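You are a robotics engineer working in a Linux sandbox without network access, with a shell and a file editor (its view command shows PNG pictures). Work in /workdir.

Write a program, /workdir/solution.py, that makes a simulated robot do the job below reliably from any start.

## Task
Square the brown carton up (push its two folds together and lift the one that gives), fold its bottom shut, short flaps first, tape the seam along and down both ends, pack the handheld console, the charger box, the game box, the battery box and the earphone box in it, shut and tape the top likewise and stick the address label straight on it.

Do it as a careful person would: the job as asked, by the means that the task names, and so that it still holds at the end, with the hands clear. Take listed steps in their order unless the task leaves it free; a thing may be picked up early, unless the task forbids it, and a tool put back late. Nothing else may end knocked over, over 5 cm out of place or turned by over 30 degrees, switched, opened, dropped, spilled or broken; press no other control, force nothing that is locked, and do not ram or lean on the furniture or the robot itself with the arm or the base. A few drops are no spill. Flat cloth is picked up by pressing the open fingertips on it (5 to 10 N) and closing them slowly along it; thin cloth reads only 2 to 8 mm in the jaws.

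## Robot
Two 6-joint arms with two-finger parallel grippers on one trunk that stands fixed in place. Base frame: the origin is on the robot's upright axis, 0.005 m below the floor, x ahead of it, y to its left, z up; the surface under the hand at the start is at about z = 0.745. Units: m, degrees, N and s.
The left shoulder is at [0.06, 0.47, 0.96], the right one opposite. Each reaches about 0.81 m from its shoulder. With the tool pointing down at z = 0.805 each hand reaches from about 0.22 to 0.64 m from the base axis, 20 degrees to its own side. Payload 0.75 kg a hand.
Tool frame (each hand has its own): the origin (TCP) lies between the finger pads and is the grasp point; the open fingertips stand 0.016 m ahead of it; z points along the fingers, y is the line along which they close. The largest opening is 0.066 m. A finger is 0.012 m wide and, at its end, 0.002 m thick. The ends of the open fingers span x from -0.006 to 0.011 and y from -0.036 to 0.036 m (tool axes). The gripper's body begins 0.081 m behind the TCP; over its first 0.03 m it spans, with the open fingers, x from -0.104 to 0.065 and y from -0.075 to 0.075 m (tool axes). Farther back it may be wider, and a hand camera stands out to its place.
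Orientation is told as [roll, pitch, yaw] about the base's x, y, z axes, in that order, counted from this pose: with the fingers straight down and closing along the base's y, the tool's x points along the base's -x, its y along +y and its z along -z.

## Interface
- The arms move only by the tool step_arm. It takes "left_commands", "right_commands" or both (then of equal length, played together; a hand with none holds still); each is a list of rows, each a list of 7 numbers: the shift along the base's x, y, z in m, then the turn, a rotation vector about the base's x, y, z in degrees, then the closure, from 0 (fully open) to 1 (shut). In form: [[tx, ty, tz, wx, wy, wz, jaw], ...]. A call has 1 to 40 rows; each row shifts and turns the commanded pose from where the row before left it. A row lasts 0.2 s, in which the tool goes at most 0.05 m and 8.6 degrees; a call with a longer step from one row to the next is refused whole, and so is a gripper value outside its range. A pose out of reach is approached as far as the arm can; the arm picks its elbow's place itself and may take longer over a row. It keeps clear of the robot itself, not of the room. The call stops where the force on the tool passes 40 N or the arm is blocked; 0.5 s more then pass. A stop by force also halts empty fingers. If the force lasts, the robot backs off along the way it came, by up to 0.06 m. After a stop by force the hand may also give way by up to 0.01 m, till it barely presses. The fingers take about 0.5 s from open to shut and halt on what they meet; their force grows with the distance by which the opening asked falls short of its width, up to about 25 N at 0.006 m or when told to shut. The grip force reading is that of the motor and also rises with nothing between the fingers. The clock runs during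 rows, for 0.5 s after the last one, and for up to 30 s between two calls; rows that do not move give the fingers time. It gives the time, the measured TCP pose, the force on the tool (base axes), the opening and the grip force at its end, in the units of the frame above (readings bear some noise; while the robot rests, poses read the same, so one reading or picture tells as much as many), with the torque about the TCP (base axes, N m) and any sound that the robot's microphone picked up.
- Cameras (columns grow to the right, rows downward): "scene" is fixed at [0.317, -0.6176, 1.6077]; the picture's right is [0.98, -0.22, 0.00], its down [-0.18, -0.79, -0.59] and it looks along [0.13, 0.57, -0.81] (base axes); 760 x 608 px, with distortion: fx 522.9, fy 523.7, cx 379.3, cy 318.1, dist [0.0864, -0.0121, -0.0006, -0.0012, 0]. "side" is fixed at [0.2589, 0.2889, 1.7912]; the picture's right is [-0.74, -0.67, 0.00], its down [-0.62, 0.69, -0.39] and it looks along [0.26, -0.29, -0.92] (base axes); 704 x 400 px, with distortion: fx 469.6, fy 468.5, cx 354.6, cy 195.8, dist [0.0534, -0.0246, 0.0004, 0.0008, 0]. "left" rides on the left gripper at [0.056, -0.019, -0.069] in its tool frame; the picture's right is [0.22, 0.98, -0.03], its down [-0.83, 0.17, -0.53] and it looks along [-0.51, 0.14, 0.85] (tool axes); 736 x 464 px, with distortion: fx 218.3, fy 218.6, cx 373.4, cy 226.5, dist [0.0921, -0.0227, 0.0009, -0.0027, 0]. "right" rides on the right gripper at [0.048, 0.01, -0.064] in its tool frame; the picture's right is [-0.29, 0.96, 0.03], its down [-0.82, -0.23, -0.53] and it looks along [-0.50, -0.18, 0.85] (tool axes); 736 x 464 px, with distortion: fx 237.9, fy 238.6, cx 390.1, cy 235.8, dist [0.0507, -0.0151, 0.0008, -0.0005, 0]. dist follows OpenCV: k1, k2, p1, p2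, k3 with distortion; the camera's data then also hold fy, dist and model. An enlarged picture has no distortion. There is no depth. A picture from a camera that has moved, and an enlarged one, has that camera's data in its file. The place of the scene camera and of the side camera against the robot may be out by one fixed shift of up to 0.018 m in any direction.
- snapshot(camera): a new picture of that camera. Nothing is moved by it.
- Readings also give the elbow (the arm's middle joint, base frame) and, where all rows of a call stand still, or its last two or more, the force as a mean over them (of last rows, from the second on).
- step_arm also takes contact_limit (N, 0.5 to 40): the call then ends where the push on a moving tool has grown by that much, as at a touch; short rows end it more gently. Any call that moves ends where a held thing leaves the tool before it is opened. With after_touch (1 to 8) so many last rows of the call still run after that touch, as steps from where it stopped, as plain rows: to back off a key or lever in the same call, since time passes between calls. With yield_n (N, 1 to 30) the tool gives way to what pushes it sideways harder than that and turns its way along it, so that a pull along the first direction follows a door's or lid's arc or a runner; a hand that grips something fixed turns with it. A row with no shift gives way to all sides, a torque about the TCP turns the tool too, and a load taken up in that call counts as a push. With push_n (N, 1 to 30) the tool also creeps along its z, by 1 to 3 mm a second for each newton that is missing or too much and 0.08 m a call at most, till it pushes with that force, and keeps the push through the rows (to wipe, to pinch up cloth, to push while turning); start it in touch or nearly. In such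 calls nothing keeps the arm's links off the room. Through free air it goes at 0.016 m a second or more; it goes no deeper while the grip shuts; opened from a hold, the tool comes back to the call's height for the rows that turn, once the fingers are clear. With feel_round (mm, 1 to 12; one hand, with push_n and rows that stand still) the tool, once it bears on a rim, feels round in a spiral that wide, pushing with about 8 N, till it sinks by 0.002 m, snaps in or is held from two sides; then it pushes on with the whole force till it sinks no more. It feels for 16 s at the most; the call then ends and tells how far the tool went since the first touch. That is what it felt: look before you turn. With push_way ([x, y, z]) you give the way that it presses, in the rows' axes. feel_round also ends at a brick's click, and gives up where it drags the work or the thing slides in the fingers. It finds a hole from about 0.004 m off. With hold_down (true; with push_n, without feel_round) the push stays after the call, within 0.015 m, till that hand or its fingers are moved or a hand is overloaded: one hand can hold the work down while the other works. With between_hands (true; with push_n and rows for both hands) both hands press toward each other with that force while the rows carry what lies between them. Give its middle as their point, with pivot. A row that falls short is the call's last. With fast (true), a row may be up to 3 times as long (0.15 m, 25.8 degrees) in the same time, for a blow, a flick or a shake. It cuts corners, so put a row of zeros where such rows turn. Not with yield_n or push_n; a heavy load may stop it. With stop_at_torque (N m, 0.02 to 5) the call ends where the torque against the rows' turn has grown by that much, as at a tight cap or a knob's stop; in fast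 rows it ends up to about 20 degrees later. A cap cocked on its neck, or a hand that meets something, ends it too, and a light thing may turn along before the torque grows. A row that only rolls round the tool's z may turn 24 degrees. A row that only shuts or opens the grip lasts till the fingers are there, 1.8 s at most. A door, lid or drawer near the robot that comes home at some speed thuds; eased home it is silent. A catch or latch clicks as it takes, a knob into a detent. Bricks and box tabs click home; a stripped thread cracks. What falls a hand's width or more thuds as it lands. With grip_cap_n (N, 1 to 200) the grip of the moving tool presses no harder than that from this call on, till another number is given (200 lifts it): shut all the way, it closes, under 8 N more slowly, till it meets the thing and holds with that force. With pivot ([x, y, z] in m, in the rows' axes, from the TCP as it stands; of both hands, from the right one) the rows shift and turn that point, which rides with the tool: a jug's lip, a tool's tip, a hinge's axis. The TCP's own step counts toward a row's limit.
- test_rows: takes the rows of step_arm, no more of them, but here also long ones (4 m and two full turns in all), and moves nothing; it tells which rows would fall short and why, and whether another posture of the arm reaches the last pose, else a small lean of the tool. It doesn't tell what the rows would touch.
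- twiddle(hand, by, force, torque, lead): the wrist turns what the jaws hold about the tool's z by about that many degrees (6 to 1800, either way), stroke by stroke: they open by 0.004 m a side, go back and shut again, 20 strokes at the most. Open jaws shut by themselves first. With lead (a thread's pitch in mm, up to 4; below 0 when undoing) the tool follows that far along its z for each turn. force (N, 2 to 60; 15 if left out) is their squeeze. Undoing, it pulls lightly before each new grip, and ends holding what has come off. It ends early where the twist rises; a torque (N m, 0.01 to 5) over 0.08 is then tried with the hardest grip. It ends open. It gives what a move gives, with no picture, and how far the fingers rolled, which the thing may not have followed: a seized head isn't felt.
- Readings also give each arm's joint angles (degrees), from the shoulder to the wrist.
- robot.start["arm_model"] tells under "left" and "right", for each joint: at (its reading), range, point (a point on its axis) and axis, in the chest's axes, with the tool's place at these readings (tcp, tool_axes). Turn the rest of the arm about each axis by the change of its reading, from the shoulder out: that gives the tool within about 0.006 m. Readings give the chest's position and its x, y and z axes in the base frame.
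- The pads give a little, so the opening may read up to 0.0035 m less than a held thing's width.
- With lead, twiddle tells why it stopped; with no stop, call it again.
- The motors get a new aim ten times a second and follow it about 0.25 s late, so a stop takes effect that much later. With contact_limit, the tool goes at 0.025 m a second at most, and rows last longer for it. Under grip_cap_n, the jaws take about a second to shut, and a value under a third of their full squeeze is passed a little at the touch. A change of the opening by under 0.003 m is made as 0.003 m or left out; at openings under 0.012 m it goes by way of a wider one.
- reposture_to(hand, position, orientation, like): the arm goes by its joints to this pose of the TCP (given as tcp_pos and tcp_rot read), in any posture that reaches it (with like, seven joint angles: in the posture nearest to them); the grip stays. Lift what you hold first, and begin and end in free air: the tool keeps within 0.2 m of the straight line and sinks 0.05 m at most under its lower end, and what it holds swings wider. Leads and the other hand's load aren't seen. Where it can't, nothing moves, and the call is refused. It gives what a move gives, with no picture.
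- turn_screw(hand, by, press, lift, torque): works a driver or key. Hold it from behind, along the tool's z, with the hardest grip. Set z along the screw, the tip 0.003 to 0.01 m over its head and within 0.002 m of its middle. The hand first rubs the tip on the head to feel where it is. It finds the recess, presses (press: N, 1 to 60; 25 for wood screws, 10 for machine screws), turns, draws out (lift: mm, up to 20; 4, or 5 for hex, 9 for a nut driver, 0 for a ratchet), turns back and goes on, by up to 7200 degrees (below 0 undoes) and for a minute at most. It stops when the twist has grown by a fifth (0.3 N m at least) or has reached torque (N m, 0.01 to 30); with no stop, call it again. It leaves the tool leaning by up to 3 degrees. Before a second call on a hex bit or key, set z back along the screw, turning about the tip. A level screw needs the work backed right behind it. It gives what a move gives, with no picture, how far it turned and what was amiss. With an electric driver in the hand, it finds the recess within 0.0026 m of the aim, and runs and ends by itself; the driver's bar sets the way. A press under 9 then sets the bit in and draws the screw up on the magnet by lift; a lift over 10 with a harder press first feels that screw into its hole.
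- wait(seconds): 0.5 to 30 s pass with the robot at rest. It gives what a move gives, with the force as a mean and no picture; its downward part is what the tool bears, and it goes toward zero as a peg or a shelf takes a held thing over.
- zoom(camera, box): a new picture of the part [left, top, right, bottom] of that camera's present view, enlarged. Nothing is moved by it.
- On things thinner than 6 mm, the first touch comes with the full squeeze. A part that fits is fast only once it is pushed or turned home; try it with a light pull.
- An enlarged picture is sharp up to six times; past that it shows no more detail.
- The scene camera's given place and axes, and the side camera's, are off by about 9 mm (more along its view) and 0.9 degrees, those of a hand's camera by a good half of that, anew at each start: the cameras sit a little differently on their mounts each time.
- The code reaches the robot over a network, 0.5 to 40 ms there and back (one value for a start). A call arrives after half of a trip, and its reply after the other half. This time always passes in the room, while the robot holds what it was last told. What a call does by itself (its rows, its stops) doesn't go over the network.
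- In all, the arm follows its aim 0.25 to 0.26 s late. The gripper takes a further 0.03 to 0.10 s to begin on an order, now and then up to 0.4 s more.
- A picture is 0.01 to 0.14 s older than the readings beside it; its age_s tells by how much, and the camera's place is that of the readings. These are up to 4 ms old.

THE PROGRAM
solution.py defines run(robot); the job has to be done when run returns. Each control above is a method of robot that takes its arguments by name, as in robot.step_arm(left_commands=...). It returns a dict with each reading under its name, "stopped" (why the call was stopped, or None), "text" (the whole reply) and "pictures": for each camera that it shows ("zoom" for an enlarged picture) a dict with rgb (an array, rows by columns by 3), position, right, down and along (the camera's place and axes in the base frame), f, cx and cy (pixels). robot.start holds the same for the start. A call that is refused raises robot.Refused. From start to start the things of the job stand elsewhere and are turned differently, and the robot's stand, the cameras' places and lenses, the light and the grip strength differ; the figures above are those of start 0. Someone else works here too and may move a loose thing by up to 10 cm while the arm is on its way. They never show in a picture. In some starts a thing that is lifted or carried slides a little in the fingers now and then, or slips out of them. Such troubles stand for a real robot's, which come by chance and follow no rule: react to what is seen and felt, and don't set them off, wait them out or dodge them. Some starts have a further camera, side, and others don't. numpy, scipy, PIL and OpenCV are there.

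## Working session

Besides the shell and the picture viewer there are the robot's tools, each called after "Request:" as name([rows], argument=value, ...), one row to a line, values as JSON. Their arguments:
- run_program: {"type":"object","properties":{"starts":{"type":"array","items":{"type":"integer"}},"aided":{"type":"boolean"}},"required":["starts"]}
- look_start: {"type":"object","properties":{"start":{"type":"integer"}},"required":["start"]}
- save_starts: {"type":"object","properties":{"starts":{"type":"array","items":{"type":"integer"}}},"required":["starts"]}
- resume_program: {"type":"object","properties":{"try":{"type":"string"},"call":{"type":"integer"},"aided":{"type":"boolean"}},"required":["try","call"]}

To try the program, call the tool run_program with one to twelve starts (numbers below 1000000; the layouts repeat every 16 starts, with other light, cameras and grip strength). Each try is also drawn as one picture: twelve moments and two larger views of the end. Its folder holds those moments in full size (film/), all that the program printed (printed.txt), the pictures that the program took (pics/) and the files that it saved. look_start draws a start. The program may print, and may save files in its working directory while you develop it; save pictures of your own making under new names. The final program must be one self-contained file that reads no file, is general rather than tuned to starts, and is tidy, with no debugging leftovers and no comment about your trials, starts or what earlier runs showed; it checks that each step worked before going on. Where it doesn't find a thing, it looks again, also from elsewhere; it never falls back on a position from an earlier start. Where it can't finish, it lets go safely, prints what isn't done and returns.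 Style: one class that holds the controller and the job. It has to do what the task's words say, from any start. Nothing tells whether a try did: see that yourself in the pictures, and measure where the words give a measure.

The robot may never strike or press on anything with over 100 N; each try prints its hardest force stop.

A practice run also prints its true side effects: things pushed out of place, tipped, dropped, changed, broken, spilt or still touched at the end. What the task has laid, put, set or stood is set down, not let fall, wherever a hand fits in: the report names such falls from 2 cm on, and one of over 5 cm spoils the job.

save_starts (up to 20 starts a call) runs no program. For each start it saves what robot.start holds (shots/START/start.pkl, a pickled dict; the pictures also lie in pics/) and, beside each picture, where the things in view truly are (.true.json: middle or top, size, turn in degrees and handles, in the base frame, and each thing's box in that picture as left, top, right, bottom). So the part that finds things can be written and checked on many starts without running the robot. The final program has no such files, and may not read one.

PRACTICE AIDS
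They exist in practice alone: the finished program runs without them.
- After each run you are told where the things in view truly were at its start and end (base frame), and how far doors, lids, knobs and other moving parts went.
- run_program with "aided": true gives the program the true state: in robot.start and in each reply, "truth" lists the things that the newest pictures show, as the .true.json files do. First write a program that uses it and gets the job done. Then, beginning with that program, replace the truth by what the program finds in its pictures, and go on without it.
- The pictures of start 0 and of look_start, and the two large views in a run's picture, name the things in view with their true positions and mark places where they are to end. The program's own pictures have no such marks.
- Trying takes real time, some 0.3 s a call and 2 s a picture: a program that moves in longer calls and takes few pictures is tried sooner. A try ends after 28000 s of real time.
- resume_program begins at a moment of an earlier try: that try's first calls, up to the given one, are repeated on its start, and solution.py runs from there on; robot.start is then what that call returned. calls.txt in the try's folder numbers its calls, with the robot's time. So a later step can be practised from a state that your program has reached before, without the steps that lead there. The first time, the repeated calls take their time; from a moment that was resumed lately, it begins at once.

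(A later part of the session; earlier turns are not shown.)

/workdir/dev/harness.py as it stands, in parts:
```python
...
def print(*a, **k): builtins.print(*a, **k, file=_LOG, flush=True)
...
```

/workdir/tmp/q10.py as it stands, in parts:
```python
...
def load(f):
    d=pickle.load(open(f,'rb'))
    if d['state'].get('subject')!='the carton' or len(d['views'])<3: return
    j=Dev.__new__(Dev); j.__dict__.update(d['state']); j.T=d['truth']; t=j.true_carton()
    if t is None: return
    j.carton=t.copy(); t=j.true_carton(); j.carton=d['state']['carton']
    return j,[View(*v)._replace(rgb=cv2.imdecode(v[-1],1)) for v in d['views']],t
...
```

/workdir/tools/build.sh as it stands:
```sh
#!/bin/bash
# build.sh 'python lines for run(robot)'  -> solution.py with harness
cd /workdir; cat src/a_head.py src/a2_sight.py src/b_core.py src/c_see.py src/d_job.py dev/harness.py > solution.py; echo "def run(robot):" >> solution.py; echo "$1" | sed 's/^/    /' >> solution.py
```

```bash
cd /workdir && cat src/b_core.py
```

```text
class Job:
    """The controller of both arms, their eyes, and the steps of the job."""

    def __init__(self, robot):
        self.robot = robot
        self.now = robot.start
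        self.sounds = []
        self.first = {camera: (camera, picture, self.reading(camera) if camera in HANDS else None)
                      for camera, picture in robot.start["pictures"].items()}
        self.fixed = [camera for camera in self.first if camera not in HANDS]
        self.offset = {hand: np.zeros(6) for hand in HANDS}  # true minus read joint angles
        self.mount = {camera: np.zeros(6) for camera in (*HANDS, *self.fixed)}  # true minus given seat (mm, degrees)
        self.jaw = {hand: 0.0 for hand in HANDS}
        self.load = {hand: 0.0 for hand in HANDS}
        self.squeeze = 200
        self.goal, self.command, self.push, self.way = {}, {}, {}, {}
        for hand in HANDS:
            self.take_over(hand)
        self.table, self.wall, self.boards = None, None, []
        self.items, self.packed, self.dragged, self.top_folds = {}, {}, [], 0
        self.carton, self.upright, self.rim, self.taped = None, False, TALL, {TALL: False, LOW: False}
        self.gun_home, self.held, self.label_miss = None, None, None
        # The middles of the parts of the table that are searched first.
        self.sleeve, self.gun, self.label = np.array([[0.45, 0.12, -92, 2], [0.45, -0.27, 0, 0.78], [0.38, -0.39, 0, 0.825]])

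    # ------------------------------------------------------------------ arms

    def call(self, control, **arguments):
        reply = getattr(self.robot, control)(**arguments)
        if "left_tcp_pos" in reply:
            self.now = reply
        for line in reply["text"].splitlines():
            if line.startswith("heard:"):
                self.sounds += line[6:].replace(",", " ").split()
        return reply

    def reading(self, hand):
        """The hand's place and axes as the motors tell them."""
        axes = Rotation.from_euler("xyz", self.now[hand + "_tcp_rot"], degrees=True).as_matrix() @ DOWN
        return self.now[hand + "_tcp_pos"] + TIP * axes[:, 2], axes

    def joints(self, hand):
        return inverse(hand, *self.reading(hand)) + self.offset[hand]

    def pose(self, hand):
        return forward(hand, self.joints(hand))

    def width(self, hand):
        return self.now[hand + "_width"]

    def force(self, hand):
        """The force on the hand, without its load and the joints' friction."""
        arm = self.pose(hand)
        friction = DRAG + [0, 0.085 * abs(own_weight(arm)[1]), 0, 0, 0, 0]
        phantom = np.linalg.lstsq(jacobian(arm), self.way[hand] * friction, rcond=None)[0][:3]
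        return self.now[hand + "_wrist_force"] + phantom + self.load[hand] * Z

    def lead(self, hand, q):
        """The TCP command under which the arm stands at q, given its load, push and way of motion."""
        arm = forward(hand, q)
        torque, weight = jacobian(arm)[:, :3] @ (self.push[hand] + self.load[hand] * Z), own_weight(arm)
        stiction = STICTION + [0, 0.07 * abs(weight[1] - torque[1]), 0, 0, 0, 0]
        arm = forward(hand, q - self.offset[hand] - SAG * weight + stiction * self.way[hand] + GIVE * torque)
        return arm.place - TIP * arm.axes[:, 2], arm.axes

    def take_over(self, hand):
        """Starts afresh from where the arm has come to rest under its weight."""
        self.goal[hand] = self.joints(hand)
        self.push[hand] = np.zeros(3)
        self.way[hand] = np.clip(SAG * own_weight(self.pose(hand)) / STICTION, -1, 1)
        self.command[hand] = self.lead(hand, self.goal[hand])

    def trim(self, hand, share=0.6):
        """Corrects the book-kept command by where the arm stands in free air."""
        (place, axes), (seen_place, seen_axes) = self.command[hand], self.lead(hand, self.joints(hand))
        self.command[hand] = place + share * (seen_place - place), turn(share * turn_of(seen_axes @ axes.T)) @ axes

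    def play(self, paths):
        """Runs lists of (joint angles, jaw, push), one for each hand that moves, side by side."""
        for hand, path in paths.items():
            postures = np.array([self.goal[hand]] + [step[0] for step in path])
            if min(map(leeway, postures)) < min(0, leeway(postures[0]) - 1) or np.abs(np.diff(postures, axis=0)).max() > 40:
                raise RuntimeError(f"the {hand} hand cannot get to {forward(hand, postures[-1]).place.round(2)}")
        rows = {hand: [] for hand in paths}
        for i in range(max(map(len, paths.values()))):
            steps = {}
            for hand, path in paths.items():
                q, self.jaw[hand], self.push[hand] = path[min(i, len(path) - 1)]
                self.way[hand] = np.clip(self.way[hand] + (q - self.goal[hand]) / 0.08, -1, 1)
                self.goal[hand] = q
                (old_place, old_axes), (place, axes) = self.command[hand], self.lead(hand, q)
                steps[hand], self.command[hand] = np.r_[place - old_place, turn_of(axes @ old_axes.T)], (place, axes)
            parts = 1 + int(max(max(np.linalg.norm(s[:3]) / 0.0499, np.linalg.norm(s[3:]) / 8.55) for s in steps.values()))
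            for hand in paths:
                rows[hand] += [[*(steps[hand] / parts).tolist(), float(self.jaw[hand])]] * parts
        for i in range(0, max(map(len, rows.values())), 40):
            reply = self.call("step_arm", grip_cap_n=self.squeeze, **{hand + "_commands": rows[hand][i:i + 40] for hand in rows})
            stopped = reply["stopped"] or "".join(line for line in reply["text"].splitlines() if "out of reach" in line)
            if stopped:
                for hand in HANDS if "force" in stopped else paths:
                    self.take_over(hand)
                raise RuntimeError(f"the arms were stopped: {stopped}")

    def path(self, hand, aims, shares, wristwise=False):
        """Postures along straight lines through the aims; shares tells for each leg how far along it each one lies."""
        q, jaw, push, path = self.goal[hand], self.jaw[hand], self.push[hand], []
        for aim, leg in zip(aims, shares):
            start = forward(hand, q)
            place, axes = (old if new is None else new for old, new in zip(start[:2], aim))
            end, end_push = inverse(hand, place, axes), push if aim.push is None else aim.push * np.ones(3)
            jaw, swing = jaw if aim.jaw is None else aim.jaw, turn_of(axes @ start.axes.T)
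            for share in leg:
                at = start.place + share * (place - start.place)
                between = q + share * (end - q) if wristwise else inverse(hand, at, turn(share * swing) @ start.axes)
                for _ in range(5 * wristwise):
                    arm = forward(hand, between)
                    slope = jacobian(arm)[:3, :3]
                    between[:3] += np.degrees(np.linalg.solve(slope @ slope.T + 1e-4 * np.eye(3), slope @ (at - arm.place)))
                    between[2] = max(between[2], min(q[2], end[2], 50))
                path.append((between, jaw, push + share * (end_push - push)))
            q, push = end, end_push
        return path

    def move(self, left=None, right=None, speed=0.1, spin=30, wristwise=False):
        """Takes the hands through their aims, leg by leg together, at so many m and degrees a second at most.

        Wristwise, the wrist's joints turn evenly; otherwise the tool does."""
        aims = {hand: aim if isinstance(aim, list) else [aim] for hand, aim in zip(HANDS, (left, right)) if aim is not None}
        seconds = np.zeros(max(map(len, aims.values())))
        for hand in aims:
            ends = [(self.goal[hand], None, self.push[hand])] + self.path(hand, aims[hand], [[1]] * len(seconds))
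            for i, ((q, _, push), (end, _, end_push)) in enumerate(zip(ends, ends[1:])):
                a, b = forward(hand, q), forward(hand, end)
                swing = max(np.linalg.norm(turn_of(b.axes @ a.axes.T)), np.abs(end - q).max() * (1 if wristwise else 0.6))
                seconds[i] = max(seconds[i], np.linalg.norm(b.place - a.place) / speed, swing / spin, np.linalg.norm(end_push - push) / 20)
        shares = [np.linspace(0, 1, 2 + int(time / 0.201))[1:] for time in seconds]
        self.play({hand: self.path(hand, aims[hand], shares, wristwise) for hand in aims})

    def fly(self, left=None, right=None, speed=0.2, spin=38):
        """A move through free air, which ends at rest and corrects the command by what is read there."""
        aims = {hand: (aim if isinstance(aim, list) else [aim]) + [Aim()] for hand, aim in zip(HANDS, (left, right)) if aim is not None}
        self.move(**aims, speed=speed, spin=spin, wristwise=True)
        for hand in aims:
            self.trim(hand)

    def together(self, pairs, **pace):
        """Takes both hands through a list of (left aim, right aim)."""
        self.move(*map(list, zip(*pairs)), **pace)

    def shifted(self, hand, by, jaw=None):
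        """The aim that lies so far from the present one, without any push."""
        return Aim(forward(hand, self.goal[hand]).place + by, None, jaw, 0)

    def grip(self, hand, jaw, seconds=0.8):
        self.move(**{hand: [Aim(jaw=jaw)] * round(seconds / 0.2)})

    def clasp(self, hand, what, width, slack, squeeze=200):
        """Shuts the hand on a thing that should be about so wide."""
        self.squeeze = squeeze
        self.grip(hand, 1, 1.2)
        if abs(self.width(hand) - width) > slack:
            raise RuntimeError(f"the {hand} hand has missed {what}")
        self.load[hand] = 1

    def release(self, hand):
        self.load[hand], self.squeeze = 0, 200
        self.grip(hand, max(0.0, 1 - (self.width(hand) + 0.011) / 0.066))

    def withdraw(self):
        """Sets down what each hand holds and lifts it clear of the work, as far as it can get."""
        for hand in HANDS:
            with suppress(RuntimeError):
                while self.load[hand] and self.width(hand) > 0.001 and self.force(hand)[2] < 6 and self.pose(hand).place[2] > self.table + 0.012:
                    self.move(**{hand: self.shifted(hand, -0.008 * Z)})
            with suppress(RuntimeError):
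                self.release(hand)
            for _ in range(4):
                place, inward = self.pose(hand).place, np.interp(self.goal[hand][2], (35, 55), (0.045, 0.01))
                with suppress(RuntimeError):
                    if place[2] < 1:
                        self.fly(**{hand: Aim(place + 0.065 * Z + inward * unit(SHOULDER[hand] + 0.3 * X - place), push=0)}, speed=0.1)

    # ------------------------------------------------------------------ cameras

    def shoot(self, camera, at=None, half=None):
        """A picture with the pose read beside it; a fixed camera's may be enlarged round a place."""
        if at is None:
            picture = self.call("snapshot", camera=camera)["pictures"][camera]
        else:
            whole = self.view(*self.first[camera])
            size = np.array(whole.rgb.shape[1::-1])
            reach = np.minimum(whole.focal[0] * half / np.linalg.norm(at - whole.place) * size / size[1], size / 2)
            middle = np.clip(project(whole, at), reach, size - reach)
            picture = self.call("zoom", camera=camera, box=[int(edge) for edge in (*(middle - reach), *(middle + reach))])["pictures"]["zoom"]
        return camera, picture, self.reading(camera) if camera in HANDS else None

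    def view(self, camera, picture, reading):
        """The picture with the camera's true place and axes."""
        place = np.array(picture["position"])
        axes = Rotation.from_matrix(np.column_stack([picture["right"], picture["down"], picture["along"]])).as_matrix()
        shift, twist = self.mount[camera][:3] / 1000, turn(self.mount[camera][3:])
        if reading is None:
            place, axes = place + shift, twist @ axes
        else:
            arm = forward(camera, inverse(camera, *reading) + self.offset[camera])
            place, axes = arm.place + arm.axes @ ((place - reading[0]) @ reading[1] + shift), arm.axes @ twist @ reading[1].T @ axes
        return View(camera, place, axes, (float(picture["f"]), float(picture.get("fy", picture["f"]))),
                    (float(picture["cx"]), float(picture["cy"])), [float(k) for k in picture.get("dist", [0] * 4)], picture["rgb"])

    def adjust(self, shots):
        """Finds the joints' offsets and the cameras' seats under which all pictures show the same room.

        Returns for each camera how many of its sightings agree."""
        views = [self.view(*shot) for shot in shots]
        seen_from, which, rough = sightings(views)
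        places, axes = (np.array(column) for column in list(zip(*views))[1:3])
        rays = np.einsum("ni,nij->nj", unit(rough - places[seen_from]), axes[seen_from])
        noise = np.array([max(0.5 / view.focal[0], 0.0006) for view in views])[seen_from]
        guess = np.column_stack([np.bincount(which, column) for column in rough.T]) / np.bincount(which)[:, None]
        points = guess.copy()
        unknowns = [(hand, self.offset[hand], i, spread) for hand in HANDS for i, spread in enumerate(PLAY)]
        unknowns += [(camera, seat, i, spread * (1 if camera in HANDS else 2)) for camera, seat in self.mount.items()
                     for i, spread in enumerate((5, 5, 5, 0.4, 0.4, 0.4))]
        prior = np.array([spread ** -2.0 for *_, spread in unknowns])
        for step in range(25):
            views = [self.view(*shot) for shot in shots]
            places, axes = (np.array(column) for column in list(zip(*views))[1:3])
            if step % 8 == 0:
                effect = np.zeros((len(views), 6, len(unknowns)))
                for k, (camera, values, i, _) in enumerate(unknowns):
                    values[i] += 0.01
                    for v in (v for v, view in enumerate(views) if view.camera == camera):
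                        moved = self.view(*shots[v])
                        effect[v, :, k] = np.r_[moved.place - places[v], np.radians(turn_of(moved.axes @ axes[v].T))] / 0.01
                    values[i] -= 0.01
            seen = np.einsum("nij,nj->ni", axes[seen_from], rays)
            reach = points[which] - places[seen_from]
            miss = unit(reach) - seen
            error, tolerance = np.linalg.norm(miss, axis=1) / noise, max(1.2, 40 * 0.75 ** step)
            weight = (1 / (1 + (error / tolerance) ** 2) / noise / tolerance)[:, None, None]
            by_point = weight * (np.eye(3) - seen[:, :, None] * seen[:, None]) / np.linalg.norm(reach, axis=1)[:, None, None]
            by_view = np.concatenate([-by_point, weight * np.cross(np.eye(3), seen[:, None])], 2)
            a = np.column_stack([(by_view @ effect[seen_from]).reshape(-1, len(unknowns)), (weight[:, 0] * miss).ravel()])
            b = sparse.bsr_matrix((by_point, which, np.arange(len(which) + 1)))
            firmness = np.tile(100.0 * np.eye(3), (len(points), 1, 1))
            np.add.at(firmness, which, by_point @ by_point)
            coupling = b.T @ a
            coupling[:, -1] += 100 * (points - guess).ravel()
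            follow = np.linalg.solve(firmness, coupling.reshape(len(points), 3, -1)).reshape(coupling.shape)
            normal = a.T @ a - coupling.T @ follow
            now = np.array([values[i] for _, values, i, _ in unknowns])
            change = -np.linalg.solve(normal[:-1, :-1] + np.diag(prior), normal[:-1, -1] + prior * now)
            points -= (follow @ np.r_[change, 1]).reshape(-1, 3)
            for (_, values, i, _), by in zip(unknowns, change):
                values[i] += by
        return {camera: int(sum(views[v].camera == camera for v in seen_from[error < 2])) for camera in self.mount}
```

```bash
cd /workdir && cat src/c_see.py; ls runs | grep -E '^12[0-9]' | tr '\n' ' '; nproc; df -h /workdir | tail -1
```

```text
    def vantage(self, hand, eye, at):
        """The aim at which the hand's camera looks from one place at another."""
        _, picture, (place, axes) = self.first[hand]
        way = unit(at - eye)
        turned = tool(way, np.cross(Z, way)) @ tool(picture["along"] @ axes, Y).T
        return Aim(eye - turned @ ((picture["position"] - place) @ axes), turned, 0, 0)

    def survey(self):
        """Learns where the hands and the cameras truly are."""
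        self.fly(*[Aim(np.array([0.33, 0.35 * SIDE[hand], 1.05]), DOWN) for hand in HANDS])
        shots = []
        for posture in SURVEY:
            self.fly(*[Aim(*forward(hand, MIRROR[hand] * posture)[:2]) for hand in HANDS])
            shots += [self.shoot(hand) for hand in HANDS]
        self.fly(*[Aim(np.array([0.25, 0.52 * SIDE[hand], 1.05]), DOWN) for hand in HANDS])
        for camera in self.fixed:
            shots.append(self.shoot(camera))
            shots += [self.shoot(camera, np.array(at), 0.2) for at in ((0.8, 0.04, 0.87), (0.5, 0.42, 0.75), (0.42, -0.32, 0.78), (0.45, 0.03, 0.75))]
        agreeing = self.adjust(shots)
        for hand, other in (HANDS, HANDS[::-1]):
            if agreeing[hand] < 200:
                self.watch_fingers(hand, other)

    def watch_fingers(self, hand, other):
        """Finds the joints' offsets of a hand whose camera is dazzled, by where the other cameras see its fingers."""
        slopes, misses, noise, at = [], [], np.repeat([0.002, 0.03], 3), np.array([0.45, 0.04 * SIDE[hand], 0.88])
        for yaw, tilt in ((0, 70), (0, 35), (45, 25), (90, 35), (90, 70), (115, 55)):
            self.fly(**{hand: Aim(at, facing(level(yaw * SIDE[other])[0], tilt)), other: self.vantage(other, at + [-0.08, 0.24 * SIDE[other], 0.2], at - 0.05 * Z)})
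            arm = self.pose(hand)
            found = fit(self.look(arm.place, 0.1, [other]), partial(loose_shape, fingers_body(), *arm[:2]), np.zeros(6), np.repeat([0.03, 8], 3))[0]
            slopes.append(np.radians(jacobian(arm).T))
            misses.append(np.r_[arm.axes @ found[:3], arm.axes @ np.radians(found[3:])])
        self.offset[hand] += least_squares(lambda by: np.r_[((slopes @ by - misses) / noise).ravel(), by / PLAY], np.zeros(6), loss="cauchy").x
        self.take_over(hand)
        self.fly(**{hand: self.shifted(hand, 0.15 * (Z + SIDE[hand] * Y))})

    def eye_view(self, hand):
        return without_fingers(self.view(*self.shoot(hand)), self.pose(hand), self.width(hand))

    def look(self, at, half, hands):
        """Views of a place from some hands and from the fixed cameras."""
        return [self.eye_view(hand) for hand in hands] + [self.view(*self.shoot(camera, at, half)) for camera in self.fixed]

    def looks(self, at, half, eyes, glance=False):
        """Ever new sets of views of a place, each with how much more widely to search. A glance, from where the hands are, may come first."""
        if glance:
            yield self.look(at, half, eyes), 0
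        for step, wider in ((0 * Z, 0), (0.08 * X, 0.04), (0.08 * Z, 0.12)):
            self.fly(**{hand: self.vantage(hand, eye + step, at) for hand, eye in eyes.items()})
            yield self.look(at, half + wider, eyes), wider

    def find(self, what, shape, guess, spread, sure, eyes, glance=False, rivals=()):
        """The parameters of a shape that fits fresh views with a sure score. Rivals are other guesses for single parameters."""
        lines = shape(np.array([guess], float))[0].reshape(-1, 3)
        at = (lines.min(0) + lines.max(0)) / 2
        for views, wider in self.looks(at, max(0.16, np.linalg.norm(lines - at, axis=1).max()), eyes, glance):
            found, score = fit(views, shape, guess, np.r_[spread[:3] + wider * np.array([1, 1, 200]), spread[3:]])
            for index, value in rivals:
                rival = fit(views, shape, np.r_[found[:index], value, found[index + 1:]], np.r_[np.divide(spread[:4], 10), spread[4:]])
                found, score = max((found, score), rival, key=lambda fitted: fitted[1])
            if score > sure:
                return found
        raise RuntimeError(f"{what} is not to be seen")

    def see_sleeve(self, glance=False):
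        self.sleeve = self.find("the carton", partial(sleeve_shape, rim=self.rim), [*self.sleeve, self.table], (0.12, 0.16, 35, 60, 0.003), 0.12, BOTH_EYES, glance)[:4]
        self.sleeve[3] = max(self.sleeve[3], 2)

    def see_carton(self, short=(), long=()):
        """Finds the standing carton, whose short and long flaps stand as expected or near one of the given angles."""
        shape = partial(carton_shape, table=self.table, rim=self.rim)
        rivals = [(index, angle) for index, angles in enumerate((short, short, long, long), 4) for angle in angles]
        self.carton = self.find("the carton", shape, self.carton, (0.11, 0.11, 25, 12, 10, 10, 12, 12), 0.14, BOTH_EYES, rivals=rivals)
        self.carton[4:] = np.clip(self.carton[4:], -90, 90)

    def see_rest(self):
        """Finds out whether the squared carton lies or stands, after a try to lay it down or to stand it up."""
        rim = LOW if self.taped[TALL] else TALL
        height, flaps, doubt = (TALL, 90, 0.03) if self.upright else (rim, 0, -0.03)
        for views, wider in self.looks(self.on_table(ABREAST, 0.09)[0], 0.2, BOTH_EYES):
            reach = (0.12 + wider, 0.12 + wider, 35)
            sleeve, lying = fit(views, partial(sleeve_shape, rim=rim), [*self.sleeve, self.table], (*reach, 15, 0.003))
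            carton, standing = fit(views, partial(carton_shape, table=self.table, rim=height), [*ABREAST, 0] + [flaps] * 4, (*reach, 15, 10, 10, 10, 10))
            if standing > max(lying + doubt, 0.14):
                self.carton, self.rim, self.upright = carton, height, True
                return
            if lying > 0.14:
                self.sleeve, self.rim, self.upright = sleeve[:4], rim, False
                return
        raise RuntimeError("the carton is not to be seen")

    def see_tape(self):
        """Looks whether tape lies all along the seam and down both ends."""
        self.see_carton(long=(48, 70, 90))
        middle, e, across = self.on_table(self.carton, self.rim)
        self.fly(self.vantage("left", middle - 0.23 * e + 0.06 * across + 0.17 * Z, middle + 0.06 * e),
                 self.vantage("right", middle + 0.23 * e - 0.105 * across + 0.1 * Z, middle + 0.04 * e))
        places = [(middle + along * e + 0.004 * Z, Z) for along in np.linspace(-0.103, 0.103, 15)]
        places += [(middle + (LONG / 2 + 0.002) * way - depth * Z, way) for way in (e, -e) for depth in (0.008, 0.023, 0.038)]
        contrasts = [tape_contrast(self.eye_view(hand), *map(np.array, zip(*places)), across) for hand in HANDS]
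        self.taped[self.rim] = bool(np.nanmin(np.fmax(*contrasts)) > 0.2)

    def see_gun(self, glance=False):
        shape = partial(rigid_shape, gun_body())
        self.gun = self.find("the tape gun", shape, self.gun, (0.14, 0.14, 35, 0.012), 0.22, RIGHT_EYE, glance)

    def see_label(self, glance=False):
        shape = partial(rigid_shape, feeder_body())
        self.label = self.find("the label", shape, self.label, (0.14, 0.14, 35, 0.015), 0.3, RIGHT_EYE, glance)

    def fit_item(self, views, name, guess, spread, tilt=0):
        """An item near a guess, on the same face, and the fit's score, which counts for less on an unusual face or with a free tilt."""
        item, score = fit(views, partial(item_shape, name=name, table=self.table), guess, (*spread, tilt, tilt, 0))
        return item, score - (0.1 if tilt else 0.06 * bool(item[7]))

    def see_closely(self, name):
        """Finds an item under the left hand. It has to fit there as well as anywhere round about."""
        views = [self.eye_view("left")]
        (item, score), (_, rival) = (self.fit_item(views, name, self.items[name], (off, off, 12, 0.02, 0.001)) for off in (0.015, 0.1))
        if score < max(0.25, rival - 0.05):
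            raise RuntimeError(f"the {name} is no longer where it was")
        self.items[name] = item

    def see_overhang(self, name):
        """How far the middle of the held item clearly lies from the fingertips, along the tool's x."""
        item, views = self.items[name], [self.eye_view("left")]
        body = [part[0] @ DOWN for part in item_shape(item[None] * [0, 0, 0, 1, 0, 0, 0, 1], name, -self.grasp_height(name))]
        shape = partial(loose_shape, body, *self.pose("left")[:2])
        (_, centred), (found, score) = (fit(views, shape, np.zeros(6), (off, 0.003, 0.004, 0, 0, 0)) for off in (0.004, 0.4 * size_of(name, item)[0]))
        return found[0] if score > centred + 0.05 else 0

    def in_carton(self, item):
        return self.upright and outside(self.carton, (LONG, SHORT), item) < 0

    def item_fits(self, views, name, spots, stowed):
        """Fits of an item: where it was stowed, flat at some spots or, failing that, as it may have fallen. Only the first view looks into the carton."""
        reach = 0.025 + ITEMS[name][0][0] / 8
        fits = [self.fit_item(views[:1], name, stowed[name], (off, off, 1000 * off, 0.02, 0.005)) for off in (0.008, 0.025) if name in stowed]
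        for face in range(len(FACES)):
            fits += [self.fit_item(views, name, (*spot, 0, 1, 0.005, 0, 0, face), (reach, reach, 90, 0.1, 0.006)) for spot in spots]
            if max(score for _, score in fits) > (0.42 if face + 1 < len(FACES) else 0.28):
                return fits
        views = views[:1] if self.in_carton(spots[0]) else views
        return fits + [self.fit_item(views, name, (*spots[0], yaw, 1, 0.02, 0, 0, face), (reach, reach, 30, 0.06, 0.02), 40)
                       for face in range(len(FACES)) for yaw in (-60, 0, 60)]

    def see_items(self, *views):
        """Finds the items not yet known to be packed, by their colours or where they were stowed, from more and more places."""
        stowed = {name: item for name, item in self.items.items() if self.in_carton(item)}
        self.items, views, at = {}, list(views), np.array([0.5, 0.35, self.table + 0.025])
        for sweep, targets in enumerate(SWEEPS):
            for target in targets:
                self.fly(self.vantage("left", np.array([0.2 + 0.3 * target[0], 0.21 + 0.5 * target[1], 1.13]), np.r_[target, at[2]]))
                views.append(self.eye_view("left"))
            fixed = self.look(at + 0.05 * Y, 0.27 + 0.1 * sweep, [])
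            for name, (_, hue, _) in ITEMS.items():
                if name not in (*self.packed, *self.items):
                    spots = patches(views + fixed, hue, at, (0.33, 0.4 + 0.04 * sweep), 3)
                    item, score = max(self.item_fits(views + fixed, name, spots, stowed), key=lambda found: found[1])
                    if score > 0.25:
                        (self.packed if self.in_carton(item) else self.items)[name] = item
            if len(self.items) + len(self.packed) == len(ITEMS):
                return
        self.packed.update({name: item for name, item in stowed.items() if name not in (*self.packed, *self.items)})
        if not self.items and len(self.packed) < len(ITEMS):
            raise RuntimeError("an item is not to be seen")

    def see_packing(self):
        """Finds the carton, which items are in it, and where the others are."""
        self.see_carton()
        middle, e, across = self.on_table(self.carton, 0.23)
        self.fly(Aim(middle - 0.05 * e - 0.025 * across, tool(lean(-Z, e, 14), -e), 0))
        self.see_items(self.eye_view("left"))

    def find_things(self):
        """Finds the label, the gun and the table's height, the items, the two boards, the wall on the left and the flat carton."""
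        self.see_label()
        self.gun[3] = self.label[3] - 0.046
        self.see_gun()
        self.gun_home, self.table = self.gun[:3].copy(), (self.label[3] + self.gun[3]) / 2 - 0.06
        self.see_items()
        top = block((*np.divide(BOARD, -2), 0), (*np.divide(BOARD, 2), 0.008))[:1]
        shape = partial(rigid_shape, (edges_of(top[None])[0], top))
        self.boards = [self.find("a board", shape, [*np.mean([thing[:2] for thing in things], 0), 0, self.table], (0.09, 0.09, 90, 0.002), 0.2, eye, True)
                       for things, eye in (((self.gun, self.label), RIGHT_EYE), (self.items.values(), LEFT_EYE))]
        face, foot = swept(-0.3 * X[None], 0.3 * X, 0.3 * Z), [0.6, 0.64, 0, self.table]
        board = np.insert(outline(self.boards[1], np.add(BOARD, 0.016)), 2, self.table, 1)
        views = [without(view, board) for view in self.look(self.on_table(foot)[0], 0.27, ["left"])]
        self.wall = fit(views, partial(rigid_shape, (face[:, :2], face)), foot, (0.04, 0.16, 25, 0.002))[0]
        self.see_sleeve()
120_start160000 120_start160003 120_start160006 120_start160010 120_start160013 120_start160014 120_start320004 120_start320005 120_start320007 120_start320010 120_start320011 120_start320012 121_start320012 122_start320012 123_start320012 124_start320012 125_start320012 126_start320011 126_start320012 126_start5008 126_start5009 126_start5010 126_start5011 126_start5012 126_start5013 126_start5014 126_start5016 126_start5021 126_start5022 2
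/dev/vda        252G   23G   59G  28% /
```

```bash
cd /workdir && python3 - <<'E'
import pickle,glob,json
for d in sorted(glob.glob('runs/126_*')):
    f=glob.glob(d+'/pics/000_scene.json')
    if f:
        j=json.load(open(f[0])); k=int(j['f']*10) if 'f' in j else None
        print(d,j.get('f'),k%2,9+k//2%3)
    else: print(d, sorted(glob.glob(d+'/pics/*'))[:3])
E
tools/build.sh "s=Aided(robot); k=int(robot.start['pictures']['scene']['f']*10); s.limit=(k%2, 9+k//2%3); print('limit',s.limit); drive(s,chain(s),None,None,['pack','long2'])"; tail -3 solution.py
```

```text
runs/126_start320011 628.1 1 11
runs/126_start320012 529.1 1 11
runs/126_start5008 698.8 0 11
runs/126_start5009 594.0 0 9
runs/126_start5010 678.5 1 11
runs/126_start5011 695.9 1 11
runs/126_start5012 810.7 1 9
runs/126_start5013 776.5 1 9
runs/126_start5014 562.7 1 11
runs/126_start5016 722.6 0 10
runs/126_start5021 818.8 0 11
runs/126_start5022 693.6 0 9
DRY = bool(os.environ.get('DRY')); QUICK = False
def run(robot):
    s=Aided(robot); k=int(robot.start['pictures']['scene']['f']*10); s.limit=(k%2, 9+k//2%3); print('limit',s.limit); drive(s,chain(s),None,None,['pack','long2'])
```

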